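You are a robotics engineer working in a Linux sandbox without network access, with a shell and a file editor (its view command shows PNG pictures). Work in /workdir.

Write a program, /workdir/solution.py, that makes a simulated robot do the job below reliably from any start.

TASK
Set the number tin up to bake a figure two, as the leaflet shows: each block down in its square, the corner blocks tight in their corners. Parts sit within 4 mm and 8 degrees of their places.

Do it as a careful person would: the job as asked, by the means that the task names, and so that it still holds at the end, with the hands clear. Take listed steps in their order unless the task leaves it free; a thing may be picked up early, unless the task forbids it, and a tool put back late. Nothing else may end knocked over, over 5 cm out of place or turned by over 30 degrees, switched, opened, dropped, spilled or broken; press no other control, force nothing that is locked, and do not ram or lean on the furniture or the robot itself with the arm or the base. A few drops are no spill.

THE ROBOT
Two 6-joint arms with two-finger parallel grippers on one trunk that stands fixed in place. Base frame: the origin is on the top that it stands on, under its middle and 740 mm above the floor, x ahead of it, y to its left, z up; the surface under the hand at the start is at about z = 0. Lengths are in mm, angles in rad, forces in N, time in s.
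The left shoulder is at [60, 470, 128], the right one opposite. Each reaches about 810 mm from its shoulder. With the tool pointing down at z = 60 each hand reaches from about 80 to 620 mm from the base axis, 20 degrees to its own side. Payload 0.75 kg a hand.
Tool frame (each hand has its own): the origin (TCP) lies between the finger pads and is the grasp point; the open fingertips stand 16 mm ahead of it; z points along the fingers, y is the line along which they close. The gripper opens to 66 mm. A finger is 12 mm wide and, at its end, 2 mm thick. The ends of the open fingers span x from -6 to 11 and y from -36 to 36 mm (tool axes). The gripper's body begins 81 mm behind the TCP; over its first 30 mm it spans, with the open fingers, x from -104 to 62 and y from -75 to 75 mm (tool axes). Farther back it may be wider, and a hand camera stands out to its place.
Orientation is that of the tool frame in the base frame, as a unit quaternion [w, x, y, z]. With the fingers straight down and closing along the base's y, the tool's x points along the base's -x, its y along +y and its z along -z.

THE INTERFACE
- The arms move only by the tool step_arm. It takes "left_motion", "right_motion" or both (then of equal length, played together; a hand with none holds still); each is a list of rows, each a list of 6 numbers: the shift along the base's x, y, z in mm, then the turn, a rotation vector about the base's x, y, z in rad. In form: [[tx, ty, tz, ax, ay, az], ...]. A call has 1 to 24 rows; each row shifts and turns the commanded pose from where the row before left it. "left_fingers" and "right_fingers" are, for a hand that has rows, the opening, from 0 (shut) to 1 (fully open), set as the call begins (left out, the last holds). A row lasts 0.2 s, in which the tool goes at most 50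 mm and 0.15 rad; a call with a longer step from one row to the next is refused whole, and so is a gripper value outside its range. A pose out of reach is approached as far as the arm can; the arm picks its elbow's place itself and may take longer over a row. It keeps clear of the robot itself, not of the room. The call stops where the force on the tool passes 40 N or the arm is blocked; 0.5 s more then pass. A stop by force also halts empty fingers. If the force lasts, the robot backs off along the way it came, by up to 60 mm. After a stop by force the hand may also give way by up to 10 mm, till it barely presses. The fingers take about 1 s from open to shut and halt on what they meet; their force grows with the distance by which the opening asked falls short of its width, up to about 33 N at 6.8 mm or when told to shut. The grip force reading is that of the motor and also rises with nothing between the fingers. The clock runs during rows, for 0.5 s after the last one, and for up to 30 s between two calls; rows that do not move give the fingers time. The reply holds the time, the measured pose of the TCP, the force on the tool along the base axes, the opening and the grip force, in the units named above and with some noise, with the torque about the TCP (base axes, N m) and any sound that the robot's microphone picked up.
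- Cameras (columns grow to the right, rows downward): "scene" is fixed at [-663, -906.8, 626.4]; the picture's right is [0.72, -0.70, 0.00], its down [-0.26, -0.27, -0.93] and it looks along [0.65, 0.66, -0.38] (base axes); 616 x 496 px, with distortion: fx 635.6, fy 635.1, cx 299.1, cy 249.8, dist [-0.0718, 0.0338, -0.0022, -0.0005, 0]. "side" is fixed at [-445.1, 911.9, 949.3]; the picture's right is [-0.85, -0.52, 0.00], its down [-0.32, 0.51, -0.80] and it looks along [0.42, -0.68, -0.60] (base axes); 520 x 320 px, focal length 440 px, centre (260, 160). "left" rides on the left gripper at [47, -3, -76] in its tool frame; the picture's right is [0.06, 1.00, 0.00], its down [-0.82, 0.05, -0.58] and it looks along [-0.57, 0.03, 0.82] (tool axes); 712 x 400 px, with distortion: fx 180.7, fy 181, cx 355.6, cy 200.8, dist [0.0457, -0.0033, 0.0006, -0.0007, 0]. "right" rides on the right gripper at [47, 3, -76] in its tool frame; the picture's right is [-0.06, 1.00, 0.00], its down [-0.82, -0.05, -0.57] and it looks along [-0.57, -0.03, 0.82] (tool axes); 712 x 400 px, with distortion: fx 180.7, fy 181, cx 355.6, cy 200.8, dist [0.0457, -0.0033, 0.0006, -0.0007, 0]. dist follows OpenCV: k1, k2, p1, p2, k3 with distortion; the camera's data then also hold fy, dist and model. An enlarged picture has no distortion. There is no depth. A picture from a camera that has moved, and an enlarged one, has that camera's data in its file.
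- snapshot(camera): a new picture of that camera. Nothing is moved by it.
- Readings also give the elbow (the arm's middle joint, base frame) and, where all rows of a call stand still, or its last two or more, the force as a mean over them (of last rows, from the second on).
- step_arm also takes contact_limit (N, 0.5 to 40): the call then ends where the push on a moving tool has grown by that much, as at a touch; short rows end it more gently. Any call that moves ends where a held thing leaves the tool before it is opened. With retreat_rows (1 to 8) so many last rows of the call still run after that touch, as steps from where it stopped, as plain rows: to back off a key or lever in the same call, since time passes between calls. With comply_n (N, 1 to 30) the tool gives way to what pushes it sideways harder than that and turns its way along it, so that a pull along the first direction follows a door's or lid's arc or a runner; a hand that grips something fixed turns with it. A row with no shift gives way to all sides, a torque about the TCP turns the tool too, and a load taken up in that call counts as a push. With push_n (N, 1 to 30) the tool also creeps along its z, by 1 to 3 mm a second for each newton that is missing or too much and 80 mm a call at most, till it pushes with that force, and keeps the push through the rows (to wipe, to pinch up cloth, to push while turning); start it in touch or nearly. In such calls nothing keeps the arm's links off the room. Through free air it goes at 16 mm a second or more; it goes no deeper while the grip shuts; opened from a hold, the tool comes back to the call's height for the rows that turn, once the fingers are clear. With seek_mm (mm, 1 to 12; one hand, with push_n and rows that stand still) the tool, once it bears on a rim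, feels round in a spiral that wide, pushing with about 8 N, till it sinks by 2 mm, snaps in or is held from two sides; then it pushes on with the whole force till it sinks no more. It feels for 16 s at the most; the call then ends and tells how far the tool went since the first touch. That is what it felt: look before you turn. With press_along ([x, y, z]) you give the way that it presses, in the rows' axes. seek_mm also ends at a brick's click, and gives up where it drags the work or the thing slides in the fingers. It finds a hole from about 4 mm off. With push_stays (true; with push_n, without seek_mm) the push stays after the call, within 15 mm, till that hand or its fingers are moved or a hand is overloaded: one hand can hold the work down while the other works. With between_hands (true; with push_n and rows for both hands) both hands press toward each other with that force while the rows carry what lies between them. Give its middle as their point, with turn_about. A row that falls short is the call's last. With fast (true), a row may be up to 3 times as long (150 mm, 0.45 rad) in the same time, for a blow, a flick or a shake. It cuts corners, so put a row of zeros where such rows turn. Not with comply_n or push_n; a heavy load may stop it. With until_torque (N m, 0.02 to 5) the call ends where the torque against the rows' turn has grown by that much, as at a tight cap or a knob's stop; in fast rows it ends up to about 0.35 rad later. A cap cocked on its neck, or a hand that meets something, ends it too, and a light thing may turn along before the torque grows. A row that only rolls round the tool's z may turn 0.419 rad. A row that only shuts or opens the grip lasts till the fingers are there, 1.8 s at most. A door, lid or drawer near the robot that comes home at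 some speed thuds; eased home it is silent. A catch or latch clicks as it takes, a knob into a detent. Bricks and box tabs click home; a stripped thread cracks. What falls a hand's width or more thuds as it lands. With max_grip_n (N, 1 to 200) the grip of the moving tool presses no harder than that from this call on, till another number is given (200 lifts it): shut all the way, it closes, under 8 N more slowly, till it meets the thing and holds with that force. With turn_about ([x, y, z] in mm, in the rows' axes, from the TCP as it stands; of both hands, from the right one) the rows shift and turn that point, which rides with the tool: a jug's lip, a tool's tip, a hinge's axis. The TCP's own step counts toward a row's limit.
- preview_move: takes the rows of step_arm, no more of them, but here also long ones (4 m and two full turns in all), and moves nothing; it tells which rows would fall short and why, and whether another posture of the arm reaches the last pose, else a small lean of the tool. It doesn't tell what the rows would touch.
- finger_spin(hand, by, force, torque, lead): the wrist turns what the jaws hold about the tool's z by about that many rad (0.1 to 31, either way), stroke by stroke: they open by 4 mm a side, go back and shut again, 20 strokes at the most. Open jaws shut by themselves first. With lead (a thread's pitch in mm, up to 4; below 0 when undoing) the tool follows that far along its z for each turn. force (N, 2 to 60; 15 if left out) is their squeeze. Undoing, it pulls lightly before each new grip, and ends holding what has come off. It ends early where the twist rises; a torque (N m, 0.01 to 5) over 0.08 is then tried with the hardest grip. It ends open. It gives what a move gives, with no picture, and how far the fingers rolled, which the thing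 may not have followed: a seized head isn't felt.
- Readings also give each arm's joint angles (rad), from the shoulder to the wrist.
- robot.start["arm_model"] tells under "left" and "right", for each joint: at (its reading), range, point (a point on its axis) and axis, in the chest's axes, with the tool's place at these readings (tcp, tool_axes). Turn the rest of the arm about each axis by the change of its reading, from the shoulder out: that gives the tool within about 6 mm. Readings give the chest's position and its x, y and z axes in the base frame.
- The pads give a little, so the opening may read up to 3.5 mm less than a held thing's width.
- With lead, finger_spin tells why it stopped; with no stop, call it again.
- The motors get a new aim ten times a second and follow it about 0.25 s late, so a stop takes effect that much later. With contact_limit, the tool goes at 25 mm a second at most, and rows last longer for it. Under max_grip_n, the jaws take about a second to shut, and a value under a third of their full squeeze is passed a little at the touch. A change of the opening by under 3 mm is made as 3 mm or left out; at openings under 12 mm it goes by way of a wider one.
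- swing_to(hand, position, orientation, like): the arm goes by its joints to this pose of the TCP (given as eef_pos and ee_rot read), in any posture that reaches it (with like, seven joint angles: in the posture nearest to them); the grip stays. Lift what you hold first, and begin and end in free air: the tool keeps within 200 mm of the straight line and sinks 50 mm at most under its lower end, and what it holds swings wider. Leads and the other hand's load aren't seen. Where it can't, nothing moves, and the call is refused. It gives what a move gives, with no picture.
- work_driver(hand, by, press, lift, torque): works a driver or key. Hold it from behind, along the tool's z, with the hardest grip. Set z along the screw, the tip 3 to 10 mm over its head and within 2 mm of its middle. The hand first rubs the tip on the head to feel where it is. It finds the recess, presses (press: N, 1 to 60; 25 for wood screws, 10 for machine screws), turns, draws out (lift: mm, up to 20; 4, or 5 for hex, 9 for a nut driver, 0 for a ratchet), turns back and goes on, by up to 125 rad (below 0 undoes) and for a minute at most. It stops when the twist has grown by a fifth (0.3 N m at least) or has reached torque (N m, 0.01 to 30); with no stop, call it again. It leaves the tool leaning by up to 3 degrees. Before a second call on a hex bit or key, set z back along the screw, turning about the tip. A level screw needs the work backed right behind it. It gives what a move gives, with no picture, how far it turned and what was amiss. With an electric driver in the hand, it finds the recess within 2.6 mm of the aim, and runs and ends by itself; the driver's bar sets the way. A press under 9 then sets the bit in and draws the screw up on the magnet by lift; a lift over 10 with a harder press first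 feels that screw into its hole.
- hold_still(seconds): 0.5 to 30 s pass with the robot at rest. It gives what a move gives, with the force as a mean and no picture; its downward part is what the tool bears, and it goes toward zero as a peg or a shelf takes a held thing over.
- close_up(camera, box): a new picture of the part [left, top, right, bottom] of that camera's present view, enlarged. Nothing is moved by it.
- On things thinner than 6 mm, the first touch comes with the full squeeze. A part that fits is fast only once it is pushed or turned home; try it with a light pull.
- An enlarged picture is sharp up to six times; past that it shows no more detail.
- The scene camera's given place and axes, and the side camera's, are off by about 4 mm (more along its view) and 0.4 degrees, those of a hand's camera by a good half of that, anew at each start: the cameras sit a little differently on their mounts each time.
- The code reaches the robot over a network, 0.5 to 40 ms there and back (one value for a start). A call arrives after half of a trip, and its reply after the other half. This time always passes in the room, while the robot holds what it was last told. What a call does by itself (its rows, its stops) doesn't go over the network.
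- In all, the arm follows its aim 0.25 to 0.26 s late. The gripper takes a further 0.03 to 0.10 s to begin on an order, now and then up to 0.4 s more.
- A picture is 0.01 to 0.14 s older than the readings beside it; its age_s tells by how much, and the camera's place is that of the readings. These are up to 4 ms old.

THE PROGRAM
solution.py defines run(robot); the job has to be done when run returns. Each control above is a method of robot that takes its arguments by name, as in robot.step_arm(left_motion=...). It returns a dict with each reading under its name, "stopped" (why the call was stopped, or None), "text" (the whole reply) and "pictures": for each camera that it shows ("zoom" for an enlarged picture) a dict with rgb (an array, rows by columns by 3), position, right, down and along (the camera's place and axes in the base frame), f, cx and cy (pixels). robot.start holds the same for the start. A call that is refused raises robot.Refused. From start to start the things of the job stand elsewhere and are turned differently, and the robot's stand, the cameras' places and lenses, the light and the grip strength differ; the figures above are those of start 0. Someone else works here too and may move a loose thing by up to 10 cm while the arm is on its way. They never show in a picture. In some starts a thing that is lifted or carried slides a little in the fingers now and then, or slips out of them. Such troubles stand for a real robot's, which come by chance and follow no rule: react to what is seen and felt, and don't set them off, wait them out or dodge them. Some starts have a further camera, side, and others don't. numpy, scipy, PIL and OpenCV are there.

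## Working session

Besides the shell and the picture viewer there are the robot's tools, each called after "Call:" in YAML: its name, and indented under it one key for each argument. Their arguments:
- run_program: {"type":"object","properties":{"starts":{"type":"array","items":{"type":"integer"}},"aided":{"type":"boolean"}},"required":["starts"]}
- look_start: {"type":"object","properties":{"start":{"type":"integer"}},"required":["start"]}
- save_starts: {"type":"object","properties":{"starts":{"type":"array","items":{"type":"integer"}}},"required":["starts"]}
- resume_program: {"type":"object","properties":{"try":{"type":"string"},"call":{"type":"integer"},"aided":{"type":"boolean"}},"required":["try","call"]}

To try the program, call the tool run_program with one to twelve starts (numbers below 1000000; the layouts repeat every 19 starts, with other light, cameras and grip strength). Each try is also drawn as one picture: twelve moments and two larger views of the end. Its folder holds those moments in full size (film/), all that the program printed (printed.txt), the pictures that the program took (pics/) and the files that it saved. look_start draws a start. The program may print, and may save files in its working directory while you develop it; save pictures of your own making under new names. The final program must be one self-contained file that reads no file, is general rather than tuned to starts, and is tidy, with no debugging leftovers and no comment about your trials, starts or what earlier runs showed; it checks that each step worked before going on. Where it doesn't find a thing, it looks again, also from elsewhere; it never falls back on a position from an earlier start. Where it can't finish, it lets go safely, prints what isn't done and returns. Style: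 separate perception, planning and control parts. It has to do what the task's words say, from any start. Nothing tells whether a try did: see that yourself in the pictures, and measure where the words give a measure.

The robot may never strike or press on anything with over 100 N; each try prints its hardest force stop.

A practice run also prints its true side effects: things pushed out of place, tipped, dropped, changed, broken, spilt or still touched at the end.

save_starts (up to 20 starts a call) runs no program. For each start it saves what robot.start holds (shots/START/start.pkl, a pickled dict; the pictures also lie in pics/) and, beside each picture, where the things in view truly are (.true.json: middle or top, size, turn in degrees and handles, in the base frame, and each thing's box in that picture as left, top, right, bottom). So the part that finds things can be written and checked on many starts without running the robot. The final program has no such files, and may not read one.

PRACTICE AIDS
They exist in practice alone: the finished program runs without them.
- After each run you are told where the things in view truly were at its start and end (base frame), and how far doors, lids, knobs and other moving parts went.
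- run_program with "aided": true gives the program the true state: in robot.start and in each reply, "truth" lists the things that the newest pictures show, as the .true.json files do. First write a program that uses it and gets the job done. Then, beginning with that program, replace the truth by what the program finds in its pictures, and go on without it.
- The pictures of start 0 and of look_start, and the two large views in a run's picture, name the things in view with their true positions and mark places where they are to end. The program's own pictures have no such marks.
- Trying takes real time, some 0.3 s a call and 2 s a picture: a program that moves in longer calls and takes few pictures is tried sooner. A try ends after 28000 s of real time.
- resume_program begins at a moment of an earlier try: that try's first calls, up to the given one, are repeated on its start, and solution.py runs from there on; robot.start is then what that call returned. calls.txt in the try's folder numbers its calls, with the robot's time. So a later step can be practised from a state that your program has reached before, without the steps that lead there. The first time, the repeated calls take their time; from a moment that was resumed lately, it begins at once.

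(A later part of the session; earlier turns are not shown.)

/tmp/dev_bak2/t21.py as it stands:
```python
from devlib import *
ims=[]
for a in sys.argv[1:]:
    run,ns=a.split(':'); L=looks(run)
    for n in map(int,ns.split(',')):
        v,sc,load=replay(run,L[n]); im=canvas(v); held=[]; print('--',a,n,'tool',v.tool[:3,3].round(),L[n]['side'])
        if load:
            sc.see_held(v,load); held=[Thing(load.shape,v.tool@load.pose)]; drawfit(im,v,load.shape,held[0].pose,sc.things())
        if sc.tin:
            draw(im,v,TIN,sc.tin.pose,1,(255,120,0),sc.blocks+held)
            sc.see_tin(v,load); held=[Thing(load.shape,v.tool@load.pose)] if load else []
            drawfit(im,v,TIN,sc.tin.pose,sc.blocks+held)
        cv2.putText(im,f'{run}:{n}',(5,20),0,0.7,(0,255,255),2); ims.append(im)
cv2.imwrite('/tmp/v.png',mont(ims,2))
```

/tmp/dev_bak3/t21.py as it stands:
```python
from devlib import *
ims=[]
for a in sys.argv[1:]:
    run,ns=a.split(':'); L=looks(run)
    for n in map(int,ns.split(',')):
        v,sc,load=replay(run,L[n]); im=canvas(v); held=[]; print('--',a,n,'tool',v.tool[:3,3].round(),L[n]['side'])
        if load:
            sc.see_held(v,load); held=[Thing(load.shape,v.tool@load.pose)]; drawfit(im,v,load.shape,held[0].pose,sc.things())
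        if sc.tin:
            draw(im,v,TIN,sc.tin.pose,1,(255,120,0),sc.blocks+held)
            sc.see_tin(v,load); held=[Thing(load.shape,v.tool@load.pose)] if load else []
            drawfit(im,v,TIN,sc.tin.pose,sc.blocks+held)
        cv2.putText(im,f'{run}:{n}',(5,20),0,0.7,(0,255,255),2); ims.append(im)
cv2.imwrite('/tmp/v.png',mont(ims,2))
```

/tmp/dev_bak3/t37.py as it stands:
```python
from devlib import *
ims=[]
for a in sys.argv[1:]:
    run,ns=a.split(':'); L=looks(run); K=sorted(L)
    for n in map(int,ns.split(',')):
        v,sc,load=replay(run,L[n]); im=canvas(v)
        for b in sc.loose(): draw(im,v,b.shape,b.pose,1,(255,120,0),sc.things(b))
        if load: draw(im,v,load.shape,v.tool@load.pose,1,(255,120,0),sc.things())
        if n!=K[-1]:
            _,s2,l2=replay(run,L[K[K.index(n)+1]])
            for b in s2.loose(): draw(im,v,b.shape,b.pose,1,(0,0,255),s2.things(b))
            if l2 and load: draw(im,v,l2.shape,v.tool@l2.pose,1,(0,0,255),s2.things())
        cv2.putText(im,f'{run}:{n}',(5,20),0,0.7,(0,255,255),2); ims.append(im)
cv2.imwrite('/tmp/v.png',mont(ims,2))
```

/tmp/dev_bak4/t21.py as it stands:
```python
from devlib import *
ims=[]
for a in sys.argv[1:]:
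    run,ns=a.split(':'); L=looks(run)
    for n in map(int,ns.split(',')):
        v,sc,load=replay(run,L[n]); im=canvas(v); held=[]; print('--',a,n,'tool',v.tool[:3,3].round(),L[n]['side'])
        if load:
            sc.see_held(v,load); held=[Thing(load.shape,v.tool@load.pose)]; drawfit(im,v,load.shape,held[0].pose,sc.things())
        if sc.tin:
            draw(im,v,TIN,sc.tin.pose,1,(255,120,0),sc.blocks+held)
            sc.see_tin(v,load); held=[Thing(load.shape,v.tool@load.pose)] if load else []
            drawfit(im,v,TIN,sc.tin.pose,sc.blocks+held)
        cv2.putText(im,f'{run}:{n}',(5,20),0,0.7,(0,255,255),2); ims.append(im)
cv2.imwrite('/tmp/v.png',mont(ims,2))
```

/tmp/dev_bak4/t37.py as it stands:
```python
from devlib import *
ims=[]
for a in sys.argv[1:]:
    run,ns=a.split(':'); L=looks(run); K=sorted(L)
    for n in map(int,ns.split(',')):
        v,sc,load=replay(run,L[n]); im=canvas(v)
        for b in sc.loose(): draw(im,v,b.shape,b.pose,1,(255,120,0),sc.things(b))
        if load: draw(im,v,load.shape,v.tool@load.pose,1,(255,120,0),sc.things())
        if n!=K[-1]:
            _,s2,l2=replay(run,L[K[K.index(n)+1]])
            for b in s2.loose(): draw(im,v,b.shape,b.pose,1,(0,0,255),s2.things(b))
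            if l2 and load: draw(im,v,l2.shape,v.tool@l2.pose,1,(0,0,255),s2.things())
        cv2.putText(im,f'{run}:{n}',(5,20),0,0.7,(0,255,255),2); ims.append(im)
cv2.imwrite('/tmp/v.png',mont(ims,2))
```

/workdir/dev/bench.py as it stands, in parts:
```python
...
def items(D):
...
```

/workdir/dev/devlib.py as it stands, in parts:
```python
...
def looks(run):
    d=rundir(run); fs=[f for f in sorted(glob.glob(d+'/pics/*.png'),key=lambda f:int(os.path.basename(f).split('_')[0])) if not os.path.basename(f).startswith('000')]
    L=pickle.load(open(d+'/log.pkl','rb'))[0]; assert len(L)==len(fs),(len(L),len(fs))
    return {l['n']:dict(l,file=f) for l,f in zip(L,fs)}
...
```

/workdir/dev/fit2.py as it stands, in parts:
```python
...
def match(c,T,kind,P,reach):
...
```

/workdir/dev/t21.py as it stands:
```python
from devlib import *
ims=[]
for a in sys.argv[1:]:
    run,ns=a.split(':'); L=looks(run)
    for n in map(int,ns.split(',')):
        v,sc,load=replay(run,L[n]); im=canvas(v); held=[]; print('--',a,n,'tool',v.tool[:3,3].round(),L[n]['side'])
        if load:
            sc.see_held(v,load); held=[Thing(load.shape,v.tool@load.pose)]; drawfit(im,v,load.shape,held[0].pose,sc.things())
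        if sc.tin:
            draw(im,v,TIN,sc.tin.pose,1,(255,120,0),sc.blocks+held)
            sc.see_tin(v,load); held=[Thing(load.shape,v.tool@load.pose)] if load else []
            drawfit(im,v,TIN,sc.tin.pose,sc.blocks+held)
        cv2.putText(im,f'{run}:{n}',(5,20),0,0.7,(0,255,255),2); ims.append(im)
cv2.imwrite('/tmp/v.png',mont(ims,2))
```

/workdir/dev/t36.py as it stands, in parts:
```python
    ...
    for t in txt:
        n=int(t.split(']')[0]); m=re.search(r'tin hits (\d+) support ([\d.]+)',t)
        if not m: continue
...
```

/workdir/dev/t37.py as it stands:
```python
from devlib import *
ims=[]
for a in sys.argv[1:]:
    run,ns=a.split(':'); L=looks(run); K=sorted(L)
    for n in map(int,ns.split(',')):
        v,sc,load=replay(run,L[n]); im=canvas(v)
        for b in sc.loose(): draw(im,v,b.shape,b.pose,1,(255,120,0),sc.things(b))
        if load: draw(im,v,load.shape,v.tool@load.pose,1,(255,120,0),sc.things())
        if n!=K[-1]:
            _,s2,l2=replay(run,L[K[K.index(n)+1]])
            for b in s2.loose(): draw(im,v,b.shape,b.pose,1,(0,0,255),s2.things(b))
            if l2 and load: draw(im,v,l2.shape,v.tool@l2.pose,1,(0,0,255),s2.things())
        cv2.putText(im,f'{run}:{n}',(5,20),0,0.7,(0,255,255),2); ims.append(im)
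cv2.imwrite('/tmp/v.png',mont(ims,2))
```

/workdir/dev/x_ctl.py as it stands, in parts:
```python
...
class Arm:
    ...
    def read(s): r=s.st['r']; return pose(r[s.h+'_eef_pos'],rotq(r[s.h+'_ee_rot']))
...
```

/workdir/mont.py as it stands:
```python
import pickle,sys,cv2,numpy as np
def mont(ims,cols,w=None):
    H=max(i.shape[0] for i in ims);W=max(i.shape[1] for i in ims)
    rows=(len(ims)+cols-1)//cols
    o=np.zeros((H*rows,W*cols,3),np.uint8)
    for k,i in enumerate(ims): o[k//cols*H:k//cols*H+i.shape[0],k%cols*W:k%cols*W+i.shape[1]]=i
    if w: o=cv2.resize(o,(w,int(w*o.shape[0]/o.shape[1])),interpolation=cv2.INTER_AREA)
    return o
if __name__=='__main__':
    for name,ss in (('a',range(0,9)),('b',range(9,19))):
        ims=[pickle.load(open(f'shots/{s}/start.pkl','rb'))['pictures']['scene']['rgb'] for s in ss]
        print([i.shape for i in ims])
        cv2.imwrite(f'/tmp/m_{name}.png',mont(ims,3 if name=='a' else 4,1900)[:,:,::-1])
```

View /tmp/v.png

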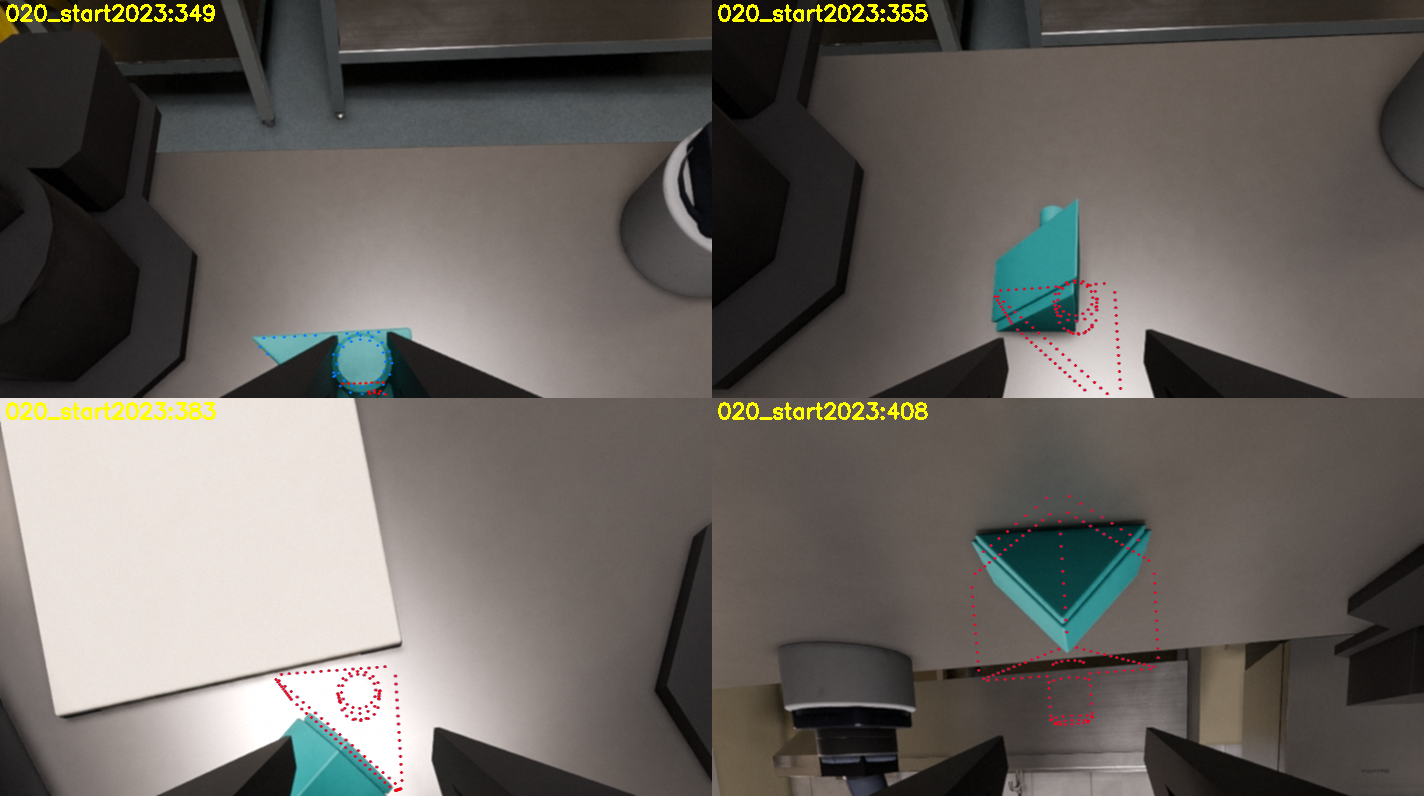

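```bash
cd /workdir/dev; sed -n '/\[pic 147\]/,/\[pic 226\]/p' /workdir/runs/020_start2023/log.txt | grep -v "seat \|worths" | cut -c1-130 | sed 's/  */ /g' | head -150; sed -n '/^class Bias/,/^class View/p' p2_see.py
```

```text
 [pic 147]
 tin hits 239 support 0.97 moved [0.1 0.4 0.3] [ 0.1 -0.2 0.4]
top left corner: right cost 9.7 width 15.0 tilt 30 from [ 304. -194. 36.] leaning 1 
 [pic 153]
 corner at [208. -79. 18.] worth -0.29 moved [ 5.4 3.3 -0. ] [-2.3 1.7 2.1]
 corner at [ 224. -316. 23.] worth -0.06 moved [-7.4 -4.8 0.8] [-9.4 9.7 6.6]
 corner at [ 304. -194. 36.] worth -1.69 moved [ 1.7 -2. -2. ] [ 0.3 3. -0.5]
 unseen corner [208. -79. 18.] tilt 90 shown 0.50 again False
 unseen corner [ 213. -315. 27.] tilt 2 shown 0.67 again True
 unseen corner [ 304. -194. 36.] tilt 1 shown 1.00 again False
 new corner [ 313. -225. 34.] tilt 2
Trying again: the corner is no longer where it was.
 [pic 156]
 corner at [208. -79. 18.] worth 0.85 moved [ 4.8 -4.8 -1. ] [ 0.3 -0.2 0.1]
 corner at [ 395. -292. 33.] worth -0.97 moved [-1.8 -2.8 1.2] [-3.3 1.4 7.7]
 corner at [ 213. -315. 27.] worth 0.86 moved [-0.7 -3.9 -4.3] [-3.3 2.1 2.2]
 corner at [ 313. -225. 34.] worth 0.90 moved [-0.8 -0.9 -0.3] [1.1 0. 0.9]
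 unseen corner [ 384. -296. 33.] tilt 1 shown 0.93 again True
top left corner: right cost 9.7 width 15.0 tilt 30 from [ 384. -296. 33.] leaning 1 
 [pic 161]
 corner at [ 213. -317. 23.] worth 0.10 moved [11.6 5.7 1.6] [ 6.8 -9. 5.1]
 corner at [ 312. -226. 34.] worth -0.18 moved [-4.3 -1. -5.7] [ 0.2 0.3 -0. ]
 corner at [ 384. -296. 33.] worth 0.71 moved [ 7.1 -0.1 -2.6] [ 0.2 -0.9 -0.2]
 unseen corner [ 220. -320. 17.] tilt 1 shown 1.00 again True
 unseen corner [ 317. -228. 27.] tilt 2 shown 0.97 again True
 unseen corner [ 390. -297. 30.] tilt 2 shown 1.00 again True
 [pic 163]
 corner at [ 390. -297. 30.] worth 0.93 moved [-0.6 0.7 0.1] [ 0.1 -0. -0.2]
 [pic 165]
 corner at [ 389. -296. 30.] worth 0.89 moved [-0.7 -0.3 -0.4] [ 0.1 -0. -0.1]
 grasp miss [0.5 0.9 0.3]
 width 13.3
 [pic 168]
 held worth 0.78 moved [-0.2 0.3 1. ] [1.4 1.7 0.8]
 to its place
 [pic 171]
 held worth 0.72 moved [ 0.5 0. -0.2] [-0.1 0.3 0.2]
 tin near hits 11 support 0.33 doubt 1.00
 tin hits 55 support 0.83 moved [-10.4 5.8 8. ] [0.4 1.1 1.6]
 z 98: off aim [10. -8.1 -8.9] [-0.2 -0.9 -1.6]
 [pic 173]
 held worth 0.70 moved [0.4 0.4 0.1] [-0.1 0. 0.2]
 tin near hits 26 support 0.44 doubt 0.15
 tin hits 43 support 0.76 moved [-7.8 1.6 5.5] [-4.9 -3.5 -3.2]
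 z 60: off aim [ 7.3 -0.7 -10.8] [4.6 4.3 3. ]
 [pic 175]
 held worth 0.73 moved [0.4 0.1 0.5] [-0.3 -0.3 0.2]
 tin near hits 24 support 0.41 doubt 0.16
 tin hits 36 support 0.58 moved [ 1.6 -1.9 3.2] [-0.9 3. 2.4]
Trying again: the tin is not where it was.
 [pic 178]
 held worth 0.68 moved [-0.2 -0.1 0.2] [-0.2 -0.5 -0. ]
 [pic 184]
 corner at [ 390. -340. 30.] worth -0.35 moved [ 3.2 -0.5 -4.9] [ 0.8 -7.3 -1. ]
 [pic 188]
 tin near hits 50 support 0.13 doubt 1.00
 tin hits 402 support 1.00 moved [ 18.7 -17.7 -2.7] [0.4 0.3 1.5]
top left corner: right cost 10.5 width 15.0 tilt 30 from [ 390. -340. 30.] leaning 0 
 [pic 193]
 corner at [ 317. -228. 27.] worth 0.27 moved [12. 3. 2.4] [-1.3 -2.1 -1.9]
 corner at [ 390. -340. 30.] worth -0.24 moved [10.6 -4.8 -2.6] [ -1.6 -10.4 -6.1]
 unseen corner [ 331. -226. 35.] tilt 8 shown 0.43 again True
 unseen corner [ 390. -340. 30.] tilt 0 shown 1.00 again False
Trying again: the corner is no longer where it was.
 [pic 196]
 [pic 198]
 corner at [ 220. -320. 17.] worth -0.79 moved [-8.9 -0. 0.3] [3.3 1. 0.5]
 corner at [ 331. -226. 35.] worth -0.78 moved [-9.7 9. -3.2] [5.2 6.7 2.1]
 unseen corner [ 220. -320. 17.] tilt 1 shown 0.65 again False
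 unseen corner [ 313. -206. 33.] tilt 3 shown 0.86 again True
 new corner [ 389. -330. 18.] tilt 5
 new corner [ 255. -297. 82.] tilt 12
top left corner: right cost 10.4 width 15.0 tilt 30 from [ 313. -206. 33.] leaning 3 
 [pic 202]
 corner at [ 220. -320. 17.] worth -1.03 moved [ 2.2 -10.5 0.3] [-12.1 -1.1 -1.9]
 corner at [ 313. -206. 33.] worth -0.91 moved [-1.4 6.3 5. ] [ 3.4 3.6 -2.1]
 corner at [ 389. -330. 18.] worth 0.00 moved [-3.2 4.1 -2.5] [1.6 9.9 0.5]
 unseen corner [ 220. -320. 17.] tilt 1 shown 0.75 again False
 unseen corner [ 313. -206. 33.] tilt 3 shown 1.00 again False
 unseen corner [ 389. -330. 18.] tilt 5 shown 0.68 again False
Trying again: the corner is no longer where it was.
 [pic 205]
 corner at [213. -84. 17.] worth -1.28 moved [-1.5 0.8 -0. ] [-0.4 -1.3 -0.7]
 unseen corner [213. -84. 17.] tilt 90 shown 0.59 again False
 new corner [ 307. -210. 15.] tilt 5
top left corner: right cost 10.7 width 15.0 tilt 30 from [ 255. -297. 82.] leaning 12 
 [pic 209]
 corner at [213. -84. 17.] worth -0.17 moved [ 3.6 4.2 -2.4] [ 7.1 -0.5 -3.1]
 corner at [ 389. -330. 18.] worth -0.60 moved [ 3.9 -0.4 2.7] [ 1.7 -2.5 -0.7]
 corner at [ 255. -297. 82.] worth -2.40 moved [-4. 3.7 4. ] [ 1.9 9.5 -0.5]
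 unseen corner [222. -71. 26.] tilt 88 shown 1.00 again True
 unseen corner [ 389. -330. 18.] tilt 5 shown 1.00 again False
 unseen corner [ 255. -297. 82.] tilt 12 shown 1.00 again False
 unseen corner [ 321. -213. 28.] tilt 4 shown 0.38 again True
 new corner [ 221. -304. 17.] tilt 4
Trying again: the corner is no longer where it was.
 [pic 211]
 corner at [ 321. -213. 28.] worth -2.07 moved [-2.6 4.6 0.5] [ 0.9 -2.9 0.7]
 corner at [ 221. -304. 17.] worth 0.33 moved [-14.5 8.9 5.6] [12.1 11.1 1.3]
 unseen corner [ 321. -213. 28.] tilt 4 shown 0.48 again False
 unseen corner [ 209. -300. 15.] tilt 7 shown 1.00 again True
 [pic 213]
 corner at [ 321. -213. 28.] worth -2.61 moved [-4.1 -7.7 0.4] [-2.8 -1. -3.6]
 corner at [ 209. -300. 15.] worth 0.00 moved [ 1.9 7.9 -3.7] [ 6.2 -2.9 -1.1]
 unseen corner [ 321. -213. 28.] tilt 4 shown 0.58 again False
 unseen corner [ 209. -300. 15.] tilt 7 shown 1.00 again False
 [pic 215]
 corner at [ 321. -213. 28.] worth -2.14 moved [3.5 5.5 1.1] [ 1.4 -7.6 -0.7]
 unseen corner [196. -63. 17.] tilt 91 shown 0.28 again True
 unseen corner [ 296. -204. 16.] tilt 4 shown 1.00 again True
 new corner [ 199. -293. 18.] tilt 1
 [pic 217]
 new corner [ 390. -329. 18.] tilt 5
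top left corner: right cost 10.7 width 15.0 tilt 30 from [ 199. -293. 18.] leaning 1 
 [pic 220]
 corner at [ 199. -293. 18.] worth -1.62 moved [5.7 2.6 1.2] [ 4.6 -1.2 -2.4]
 unseen corner [ 199. -293. 18.] tilt 1 shown 1.00 again False
Trying again: the corner is no longer where it was.
 [pic 223]
 corner at [196. -63. 17.] worth 0.50 moved [ 0.6 -3.1 0.6] [-4.2 -7.1 -6.8]
 corner at [ 296. -204. 16.] worth 0.00 moved [-11. -10.1 -4. ] [-10.3 8.1 6. ]
 unseen corner [202. -66. 16.] tilt 87 shown 0.95 again True
 unseen corner [ 302. -211. 20.] tilt 4 shown 1.00 again True
 new corner [ 209. -301. 29.] tilt 8
top left corner: right cost 11.6 width 15.0 tilt 30 from [ 302. -211. 20.] leaning 4 
 [pic 226]
class Bias:
    """By how much a hand is really off what its motors tell.

    sag turns it and rise lifts it in the base frame; offset shifts its fingers before its camera.
    """

    def __init__(self):
        self.sag, self.rise, self.offset = np.eye(3), 0.0, np.zeros(3)
        self.levelled_at = None     # the reading at which sag and rise were last found
        self.first = None           # what they were found to be the first time

    def true(self, reading):
        """Where the fingers are at a reading of the tool's pose."""
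        return pose(reading[..., :3, 3] + self.rise * Z,
                    self.sag @ reading[..., :3, :3]) @ pose(self.offset)

    def as_read(self, tool):
        tool = tool @ pose(-self.offset)
        return pose(tool[..., :3, 3] - self.rise * Z, self.sag.T @ tool[..., :3, :3])

    def doubt(self, reading):
        """0 where the hand was last levelled, and up to 1 far from there."""
        if self.levelled_at is None:
            return 1.0
        shift, spin = difference(self.levelled_at, reading)
        return min(length(shift) / 250 + length(spin) / 1.5, 1.0)

    def level(self, reading, seen):
        """Takes up that a thing seen at this pose stands level on the table; returns its pose."""
        before_hand = inverse(self.true(reading)) @ seen
        self.sag = turn_between(seen[:3, 2], Z) @ self.sag
        self.rise -= (self.true(reading) @ before_hand)[2, 3]
        self.levelled_at, self.first = reading, self.first or (self.sag, self.rise)
        return self.true(reading) @ before_hand

    def forget(self):
        """Goes back to what was found the first time."""
        if self.first:
            (self.sag, self.rise), self.levelled_at = self.first, None


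class View:
```

```bash
cd /workdir/dev; python t37.py 020_start2023:153,156,193,198,202,205,209,220; python - <<'E'
exec(open('devlib.py').read())
L=looks('020_start2023')
for n in L:
    if n in (147,153,156,175,188,193,198,202,205,209,217,220,223):
        l=L[n]; print(n,l['side'],l['bias'][0],round(l['bias'][1],1),[(t['name'][0],*[int(x) for x in t['centre']],t['tilt']) for t in l['truth'] if t['name'][0] in 'cn'])
E
```

```text
147 left [[ 1.   -0.    0.03]
 [-0.    1.    0.05]
 [-0.03 -0.05  1.  ]] 3.6 [('n', 306, 28, 25, 0), ('c', 201, -91, 25, 90), ('c', 232, -328, 33, 0), ('c', 317, -209, 41, 0), ('c', 402, -289, 41, 0), ('c', 324, -207, 4, 0), ('n', 576, -22, 133, 0)]
153 right [[ 1.    0.   -0.02]
 [ 0.    1.    0.05]
 [ 0.02 -0.05  1.  ]] -4.3 [('n', 306, 28, 25, 0), ('c', 201, -91, 25, 90), ('c', 232, -328, 33, 0), ('c', 325, -237, 41, 0), ('c', 402, -289, 41, 0), ('c', 324, -207, 4, 0), ('n', 576, -22, 133, 0)]
156 right [[ 1.    0.   -0.02]
 [ 0.    1.    0.05]
 [ 0.02 -0.05  1.  ]] -4.3 [('n', 306, 28, 25, 0), ('c', 201, -91, 25, 90), ('c', 232, -328, 33, 0), ('c', 325, -237, 41, 0), ('c', 402, -289, 41, 0), ('c', 324, -207, 4, 0), ('n', 576, -22, 133, 0)]
175 right [[ 1.    0.    0.02]
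 [ 0.    1.   -0.03]
 [-0.02  0.03  1.  ]] -20.8 [('n', 306, 28, 25, 0), ('c', 201, -91, 25, 90), ('c', 232, -328, 33, 0), ('c', 325, -237, 41, 0), ('c', 385, 65, 106, 5), ('n', 576, -22, 133, 0), ('c', 324, -207, 4, 0)]
188 left [[ 1.   -0.    0.03]
 [-0.    1.    0.05]
 [-0.03 -0.05  1.  ]] 3.5 [('n', 306, 28, 25, 0), ('c', 201, -91, 25, 90), ('c', 232, -328, 33, 0), ('c', 325, -237, 41, 0), ('c', 399, -361, 33, 0), ('n', 576, -22, 133, 0), ('c', 324, -207, 4, 0)]
193 right [[ 1.    0.    0.02]
 [ 0.    1.   -0.03]
 [-0.02  0.03  1.  ]] -20.8 [('n', 306, 28, 25, 0), ('c', 201, -91, 25, 90), ('c', 232, -328, 33, 0), ('c', 325, -237, 41, 0), ('c', 399, -361, 33, 0), ('c', 324, -207, 4, 0), ('n', 576, -22, 133, 0)]
198 right [[ 1.    0.    0.02]
 [ 0.    1.   -0.03]
 [-0.02  0.03  1.  ]] -20.8 [('n', 306, 28, 25, 0), ('c', 201, -91, 25, 90), ('c', 232, -328, 33, 0), ('c', 325, -237, 41, 0), ('c', 399, -361, 33, 0), ('c', 324, -207, 4, 0), ('n', 576, -22, 133, 0)]
202 right [[ 1.    0.    0.02]
 [ 0.    1.   -0.03]
 [-0.02  0.03  1.  ]] -20.8 [('n', 306, 28, 25, 0), ('c', 201, -91, 25, 90), ('c', 232, -328, 33, 0), ('c', 325, -237, 41, 0), ('c', 399, -361, 33, 0), ('c', 324, -207, 4, 0), ('n', 576, -22, 133, 0)]
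205 right [[ 1.    0.    0.02]
 [ 0.    1.   -0.03]
 [-0.02  0.03  1.  ]] -20.8 [('n', 306, 28, 25, 0), ('c', 201, -91, 25, 90), ('c', 232, -328, 33, 0), ('c', 325, -237, 41, 0), ('c', 399, -361, 33, 0), ('c', 324, -207, 4, 0), ('n', 576, -22, 133, 0)]
209 right [[ 1.    0.    0.02]
 [ 0.    1.   -0.03]
 [-0.02  0.03  1.  ]] -20.8 [('n', 306, 28, 25, 0), ('c', 201, -91, 25, 90), ('c', 232, -328, 33, 0), ('c', 325, -237, 41, 0), ('c', 399, -361, 33, 0), ('c', 324, -207, 4, 0)]
217 right [[ 1.    0.    0.02]
 [ 0.    1.   -0.03]
 [-0.02  0.03  1.  ]] -20.8 [('n', 306, 28, 25, 0), ('c', 201, -91, 25, 90), ('c', 232, -328, 33, 0), ('c', 325, -237, 41, 0), ('c', 399, -361, 33, 0), ('c', 324, -207, 4, 0)]
220 right [[ 1.    0.    0.02]
 [ 0.    1.   -0.03]
 [-0.02  0.03  1.  ]] -20.8 [('n', 306, 28, 25, 0), ('c', 201, -91, 25, 90), ('c', 232, -328, 33, 0), ('c', 325, -237, 41, 0), ('c', 399, -361, 33, 0), ('c', 324, -207, 4, 0), ('n', 576, -22, 133, 0)]
223 right [[ 1.    0.    0.02]
 [ 0.    1.   -0.03]
 [-0.02  0.03  1.  ]] -20.8 [('n', 306, 28, 25, 0), ('c', 201, -91, 25, 90), ('c', 232, -328, 33, 0), ('c', 325, -237, 41, 0), ('c', 399, -361, 33, 0), ('c', 324, -207, 4, 0)]
```

View /tmp/v.png

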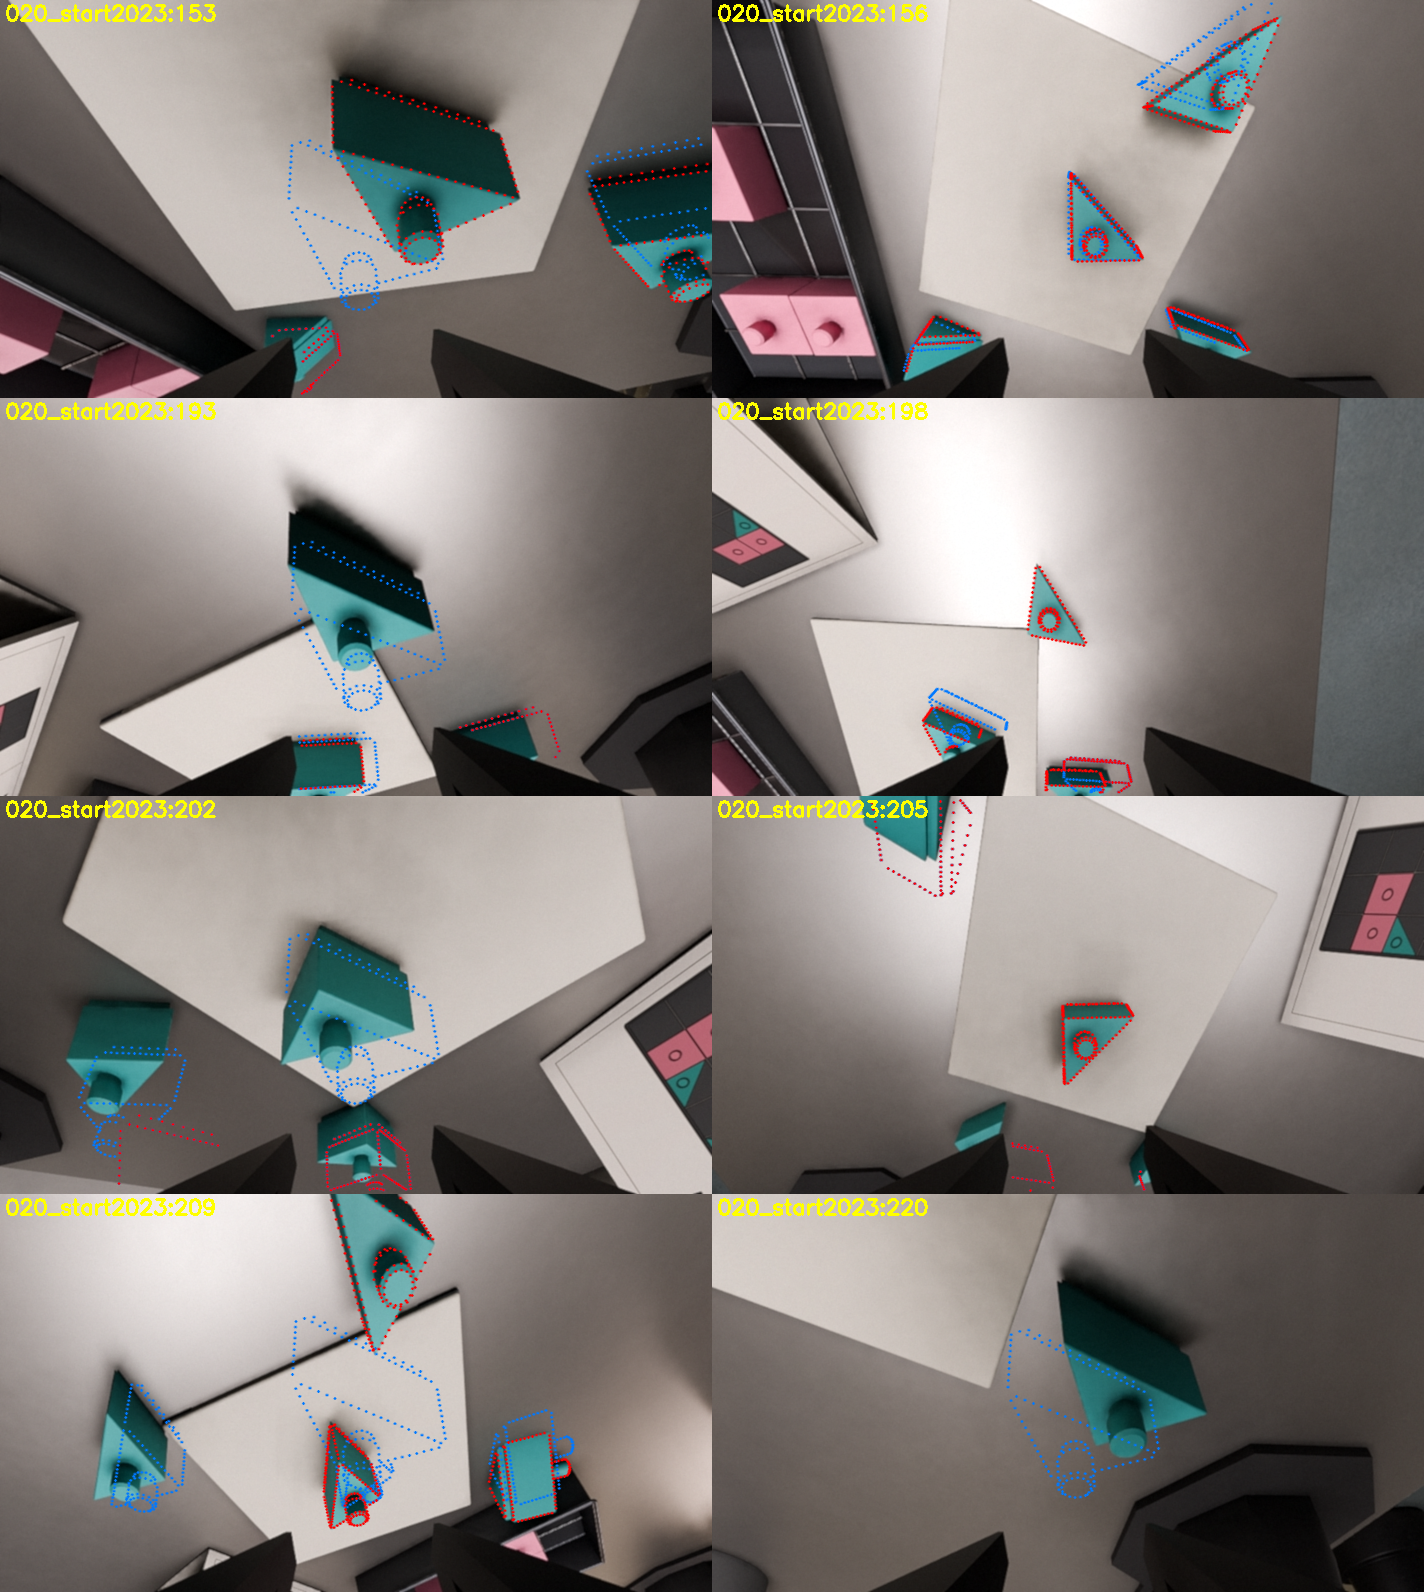

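```bash
cd /workdir/dev; python t21.py 020_start2023:171,173,175,230,232,234 2>&1 | sed 's/  */ /g'; sed -n '/\[pic 226\]/,/\[pic 240\]/p' /workdir/runs/020_start2023/log.txt | grep -v "seat \|worths" | cut -c1-130 | sed 's/  */ /g'
```

```text
-- 020_start2023:171,173,175,230,232,234 171 tool [417. 60. 163.] right
 worths [0.72 0.72 0.7 0.69]
 held worth 0.72 moved [ 0.5 0. -0.2] [-0.1 0.3 0.2]
 tin near hits 11 support 0.33 doubt 1.00
 tin hits 55 support 0.83 moved [-10.4 5.8 8. ] [0.4 1.1 1.6]
-- 020_start2023:171,173,175,230,232,234 173 tool [407. 68. 126.] right
 worths [0.7 0.69 0.69 0.69]
 held worth 0.70 moved [0.4 0.4 0.1] [-0.1 0. 0.2]
 tin near hits 26 support 0.44 doubt 0.15
 tin hits 43 support 0.76 moved [-7.8 1.6 5.5] [-4.9 -3.5 -3.2]
-- 020_start2023:171,173,175,230,232,234 175 tool [394. 76. 129.] right
 worths [0.73 0.75 0.57 0.56]
 held worth 0.73 moved [0.4 0.1 0.5] [-0.3 -0.3 0.2]
 tin near hits 24 support 0.41 doubt 0.16
 tin hits 36 support 0.58 moved [ 1.6 -1.9 3.2] [-0.9 3. 2.4]
-- 020_start2023:171,173,175,230,232,234 230 tool [ 309. -222. 58.] right
 tin near hits 0 support 0.00 doubt 1.00
 tin hits 0 support 0.00 moved [0. 0. 0.] [0. 0. 0.]
Traceback (most recent call last):
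 File "/workdir/dev/t21.py", line 6, in <module>
 v,sc,load=replay(run,L[n]); im=canvas(v); held=[]; print('--',a,n,'tool',v.tool[:3,3].round(),L[n]['side'])
 ~^^^
KeyError: 232
 [pic 226]
 corner at [202. -66. 16.] worth -0.08 moved [ 2.9 -0.9 -3.8] [5.1 4.4 2.8]
 corner at [ 302. -211. 20.] worth -0.72 moved [ 1.1 -1.5 0.7] [-1. 0.1 -0.9]
 unseen corner [216. -75. 13.] tilt 86 shown 1.00 again True
 unseen corner [ 308. -218. 16.] tilt 3 shown 1.00 again True
 unseen corner [ 237. -300. 33.] tilt 13 shown 0.35 again True
 [pic 228]
 corner at [ 308. -218. 16.] worth 0.89 moved [ 0.7 -2.7 0.2] [-0.1 -0.4 -0.2]
 [pic 230]
 corner at [ 309. -221. 16.] worth 0.92 moved [ 0.3 -1.6 -0.1] [-0.1 -0.1 -0.2]
 grasp miss [0.6 1. 0.7]
 width 13.1
 [pic 233]
 held worth 0.62 moved [ 1.3 -1.6 0.4] [1.5 1.6 1.7]
 to its place
 [pic 236]
 held worth 0.69 moved [ 0.8 -0.7 -0.7] [ 0.5 2.3 -0.1]
 tin near hits 12 support 0.37 doubt 0.29
 tin hits 51 support 0.78 moved [ 6.2 18.1 -3.9] [4. 4.2 3.2]
 z 98: off aim [-11.1 -19.3 6.4] [-6. -4. -3.2]
 [pic 238]
 held worth 0.69 moved [0.2 0.2 0.5] [-0. -0.2 0.1]
 tin near hits 34 support 0.65 doubt 0.29
 tin hits 42 support 0.75 moved [-18.7 6.2 -5.6] [ 1.1 -1.5 -2.5]
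 z 60: off aim [18.5 2.8 2.9] [-0.6 1.5 2.3]
 [pic 240]
```

```bash
cd /workdir/dev; python t21.py 020_start2023:171,173,175,236,238,240 2>&1 | sed 's/  */ /g' | grep -v worths | tail -12; sed -n '/\[pic 240\]/,/\[pic 256\]/p' /workdir/runs/020_start2023/log.txt | grep -v "seat \|worths" | cut -c1-130 | sed 's/  */ /g'
```

```text
-- 020_start2023:171,173,175,236,238,240 236 tool [416. 60. 164.] right
 held worth 0.69 moved [ 0.8 -0.7 -0.7] [ 0.5 2.3 -0.1]
 tin near hits 12 support 0.37 doubt 0.29
 tin hits 51 support 0.78 moved [ 6.2 18.1 -3.9] [4. 4.2 3.2]
-- 020_start2023:171,173,175,236,238,240 238 tool [432. 74. 131.] right
 held worth 0.69 moved [0.2 0.2 0.5] [-0. -0.2 0.1]
 tin near hits 34 support 0.65 doubt 0.29
 tin hits 42 support 0.75 moved [-18.7 6.2 -5.6] [ 1.1 -1.5 -2.5]
-- 020_start2023:171,173,175,236,238,240 240 tool [409. 73. 127.] right
 held worth 0.78 moved [-1.8 -0.3 1.3] [-0.6 -2.9 -0.9]
 tin near hits 24 support 0.44 doubt 0.13
 tin hits 38 support 0.66 moved [-4.7 -1.8 1.2] [0.5 0.7 0.7]
 [pic 240]
 held worth 0.78 moved [-1.8 -0.3 1.3] [-0.6 -2.9 -0.9]
 tin near hits 24 support 0.44 doubt 0.13
 tin hits 38 support 0.66 moved [-4.7 -1.8 1.2] [0.5 0.7 0.7]
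 z 60: off aim [ 3.3 3.7 -3.1] [ 1.8 -2.2 0.5]
 [pic 242]
 held worth 0.68 moved [0. 0.3 0. ] [-0.3 -0. -0. ]
 tin near hits 47 support 0.76 doubt 0.05
 tin hits 47 support 0.76 moved [-0. 0.7 -0.2] [-0.7 -0.2 -0.5]
 z 60: off aim [ 0.3 -1.6 1.5] [1.1 0.5 0.5]
 [pic 246]
 held worth 0.60 moved [ 0.1 0.1 -0.3] [-0.1 -0.3 -0.2]
 tin near hits 30 support 0.70 doubt 0.19
 tin hits 36 support 0.91 moved [ 0.2 -0.8 -0.6] [0.8 0. 0.6]
 z 16: off aim [0.6 0.7 2.8] [-0.2 -0.4 -0.5]
 [pic 248]
 held worth 0.78 moved [-0.4 0.1 0.7] [ 0.3 -0.3 0.1]
 tin hits 41 support 0.87 moved [1.6 1.5 1.2] [-1.4 -0.3 -1. ]
 z 10: off aim [-0.3 -0.3 -1.4] [ 1.5 -0.1 0.7]
 settled [-0.3 -0.3 -1.4]
 pressed [-1.5 -0.4 -0.3]
 [pic 251]
 held worth 0.82 moved [-0.1 0.6 -0.1] [-0.6 0.4 0.1]
 tin hits 43 support 0.88 moved [-0.5 0.5 -0.4] [ 0. -0.1 0. ]
 z 4: off aim [-0.4 1.3 -0.2] [-0.4 0.7 0.3]
 [pic 254]
 tin hits 42 support 0.89 moved [ 0.2 -0.1 0.3] [-0. -0. 0.]
 [pic 256]
```

View /tmp/v.png

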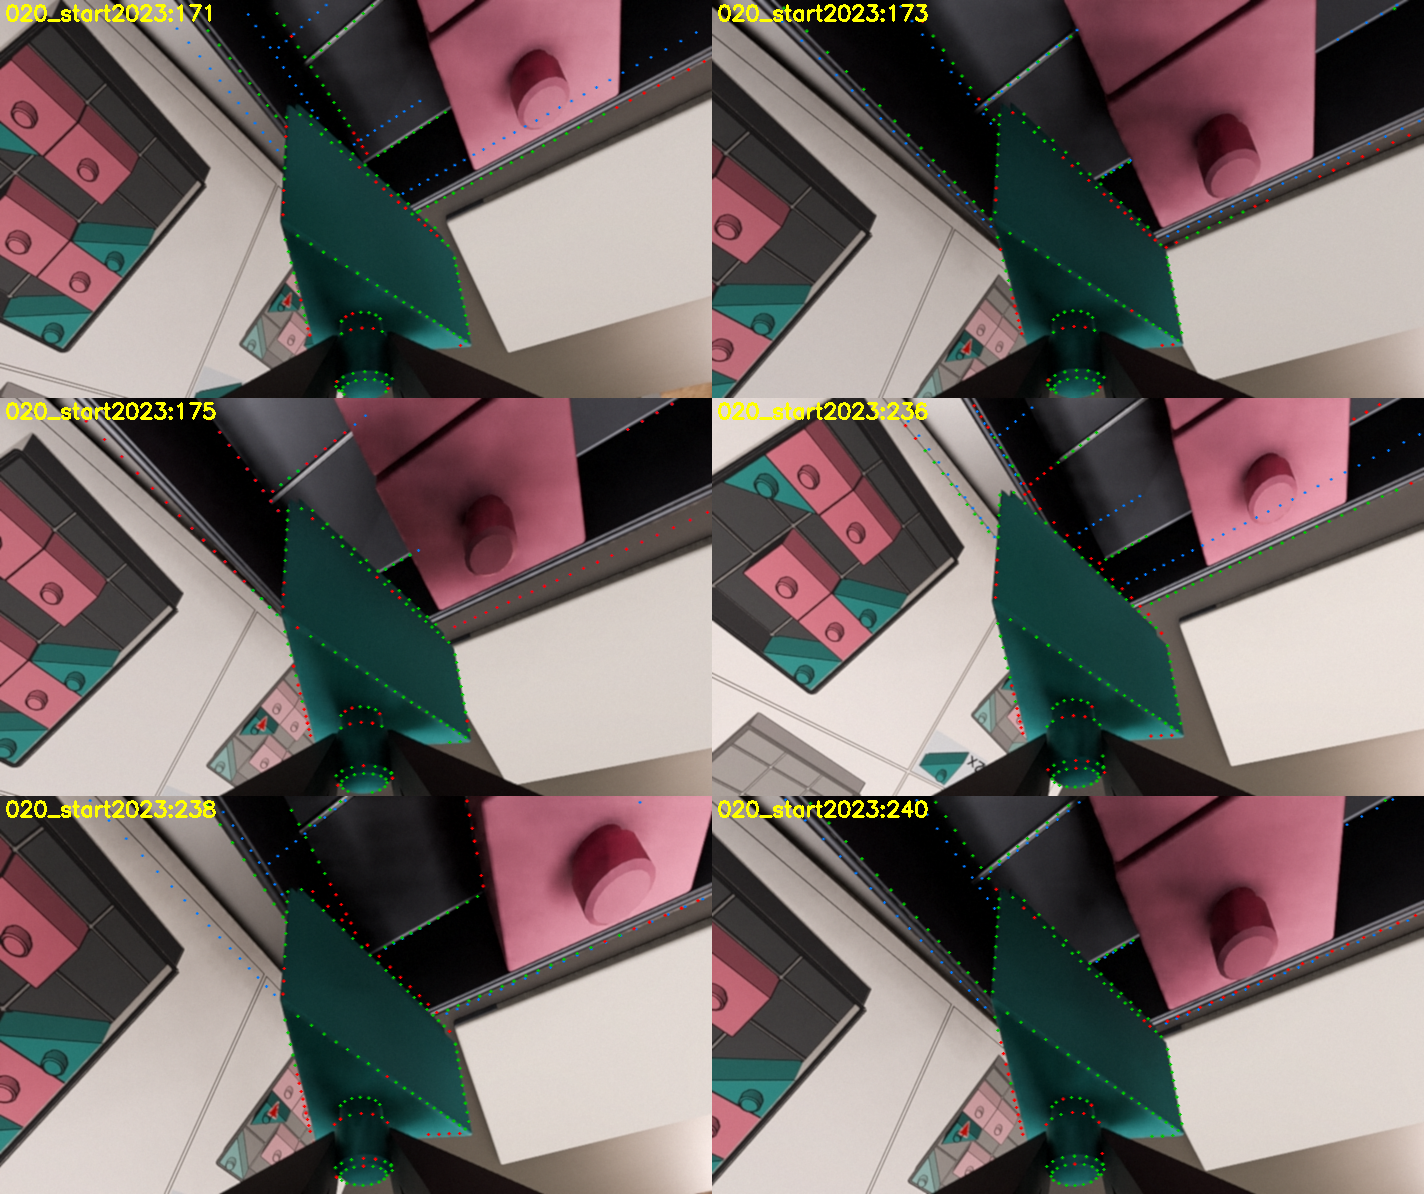

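```bash
cd /workdir/dev; cat > t53.py <<'E'
from devlib import *
import re
rows=[]
for d in sorted(glob.glob('/workdir/runs/01[6-9]_*/log.txt')+glob.glob('/workdir/runs/02*_*/log.txt')):
    t=open(d).read()
    for part in re.split(r'\n(?=(?:upper|lower|top|middle) \w+ \w+: )',t)[1:]:
        if 'to its place' not in part: continue
        m=re.match(r'(\w+ \w+ \w+): (\w+) cost ([\d.]+) width [\d.]+ tilt (\d+)',part)
        if not m: continue
        body=part[part.index('to its place'):]
        cut=body.find('Trying again'); fail=body[cut:].split('\n')[0][14:50] if cut>=0 else ''
        if cut>=0: body=body[:cut]
        h=[(int(a),float(b)) for a,b in re.findall(r'tin hits (\d+) support ([\d.]+)',body)]
        if not h: continue
        rows.append((d.split('/')[3],m.group(1),m.group(2),float(m.group(3)),int(m.group(4)),h[0][0],h[0][1],min(x[0] for x in h),min(x[1] for x in h),body.count('tin near'),len(re.findall('width',body)),fail))
import collections
G=collections.defaultdict(list)
for r in rows: G[r[1:3]].append(r)
for k,v in sorted(G.items()):
    print(k,len(v),'cost med %.1f max %.1f'%(np.median([r[3] for r in v]),max(r[3] for r in v)),'first hits',np.percentile([r[5] for r in v],[0,25,50]).round(),'min hits',np.percentile([r[7] for r in v],[0,25,50]).round(),'min sup',np.percentile([r[8] for r in v],[0,25,50]).round(2),'mends',sum(r[10] for r in v),'fails',[r[11] for r in v if r[11]])
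for r in rows:
    if r[5]<90 or r[8]<0.8: print(*r)
E
python t53.py
```

```text
('lower middle square', 'left') 48 cost med 0.4 max 0.9 first hits [227. 252. 266.] min hits [106. 138. 152.] min sup [0.9  0.94 0.95] mends 2 fails []
('lower right square', 'left') 48 cost med 0.3 max 2.6 first hits [176. 246. 272.] min hits [107. 133. 139.] min sup [0.84 0.91 0.93] mends 1 fails []
('middle left corner', 'left') 24 cost med 3.5 max 14.6 first hits [137. 200. 218.] min hits [ 34.  95. 107.] min sup [0.78 0.9  0.92] mends 5 fails []
('middle left corner', 'right') 24 cost med 6.6 max 11.0 first hits [ 54. 127. 161.] min hits [54. 63. 70.] min sup [0.77 0.84 0.9 ] mends 0 fails []
('middle right corner', 'left') 5 cost med 3.1 max 4.3 first hits [197. 201. 217.] min hits [68. 85. 92.] min sup [0.85 0.92 0.95] mends 2 fails []
('middle right corner', 'right') 41 cost med 3.3 max 4.8 first hits [163. 207. 220.] min hits [57. 81. 91.] min sup [0.82 0.89 0.91] mends 0 fails []
('top left corner', 'left') 33 cost med 4.1 max 9.8 first hits [ 67. 117. 131.] min hits [30. 63. 75.] min sup [0.65 0.87 0.93] mends 6 fails ['the top left corner does not sit rig']
('top left corner', 'right') 16 cost med 6.5 max 11.6 first hits [43. 52. 80.] min hits [30. 36. 51.] min sup [0.57 0.66 0.76] mends 1 fails ['the tin is not where it was.', 'the tin is not where it was.', 'the tin is not where it was.', 'the tin is not where it was.']
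('top right corner', 'left') 2 cost med 6.2 max 8.5 first hits [ 83.  94. 104.] min hits [59. 64. 69.] min sup [0.75 0.8  0.85] mends 0 fails []
('top right corner', 'right') 46 cost med 4.0 max 9.2 first hits [108. 178. 220.] min hits [ 41. 109. 116.] min sup [0.79 0.86 0.92] mends 5 fails []
('upper left square', 'left') 47 cost med 0.3 max 0.8 first hits [242. 281. 299.] min hits [129. 144. 152.] min sup [0.88 0.91 0.93] mends 0 fails []
('upper left square', 'right') 1 cost med 0.8 max 0.8 first hits [239. 239. 239.] min hits [139. 139. 139.] min sup [0.94 0.94 0.94] mends 0 fails []
('upper middle square', 'left') 47 cost med 0.2 max 1.8 first hits [224. 296. 309.] min hits [116. 146. 161.] min sup [0.87 0.91 0.93] mends 2 fails []
('upper middle square', 'right') 1 cost med 0.3 max 0.3 first hits [328. 328. 328.] min hits [177. 177. 177.] min sup [0.97 0.97 0.97] mends 0 fails []
016_start0 top left corner left 4.9 10 115 0.98 62 0.79 2 0 
016_start116 top left corner left 7.1 20 80 1.0 51 0.82 2 0 
016_start122 top left corner right 6.2 20 85 1.0 50 0.89 1 0 
016_start123 top left corner right 9.3 30 48 0.84 30 0.68 5 0 
016_start124 middle left corner left 6.7 20 137 0.85 34 0.78 5 1 
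016_start126 top left corner right 6.3 20 53 0.71 53 0.71 1 0 the tin is not where it was.
016_start126 top right corner right 3.0 0 174 1.0 87 0.79 2 0 
017_start135 top left corner left 7.4 20 67 0.85 53 0.85 0 0 
017_start140 top right corner left 8.5 30 83 0.99 59 0.75 6 0 
019_start1001 top left corner right 10.0 30 49 0.98 32 0.74 6 1 
019_start1003 top left corner right 6.8 20 70 0.95 38 0.66 2 0 
019_start1005 top left corner right 6.4 20 88 0.98 52 0.78 2 0 
019_start1006 top left corner right 6.5 20 74 1.0 52 0.88 1 0 
020_start2014 top left corner right 10.7 30 43 0.93 30 0.57 2 0 the tin is not where it was.
020_start2014 middle left corner right 7.7 20 122 0.99 60 0.78 2 0 
020_start2015 middle left corner right 9.9 30 86 0.95 55 0.8 2 0 
020_start2016 top left corner left 9.6 30 73 0.98 34 0.65 2 0 
020_start2021 top left corner left 9.8 30 67 0.95 32 0.76 8 2 
020_start2023 top left corner right 9.7 30 55 0.83 36 0.58 3 0 the tin is not where it was.
020_start2023 top left corner right 11.6 30 51 0.78 36 0.66 6 0 
020_start2025 middle left corner right 11.0 30 54 0.99 54 0.77 3 0 
020_start2026 top left corner right 6.5 20 91 1.0 38 0.63 3 0 the tin is not where it was.
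```

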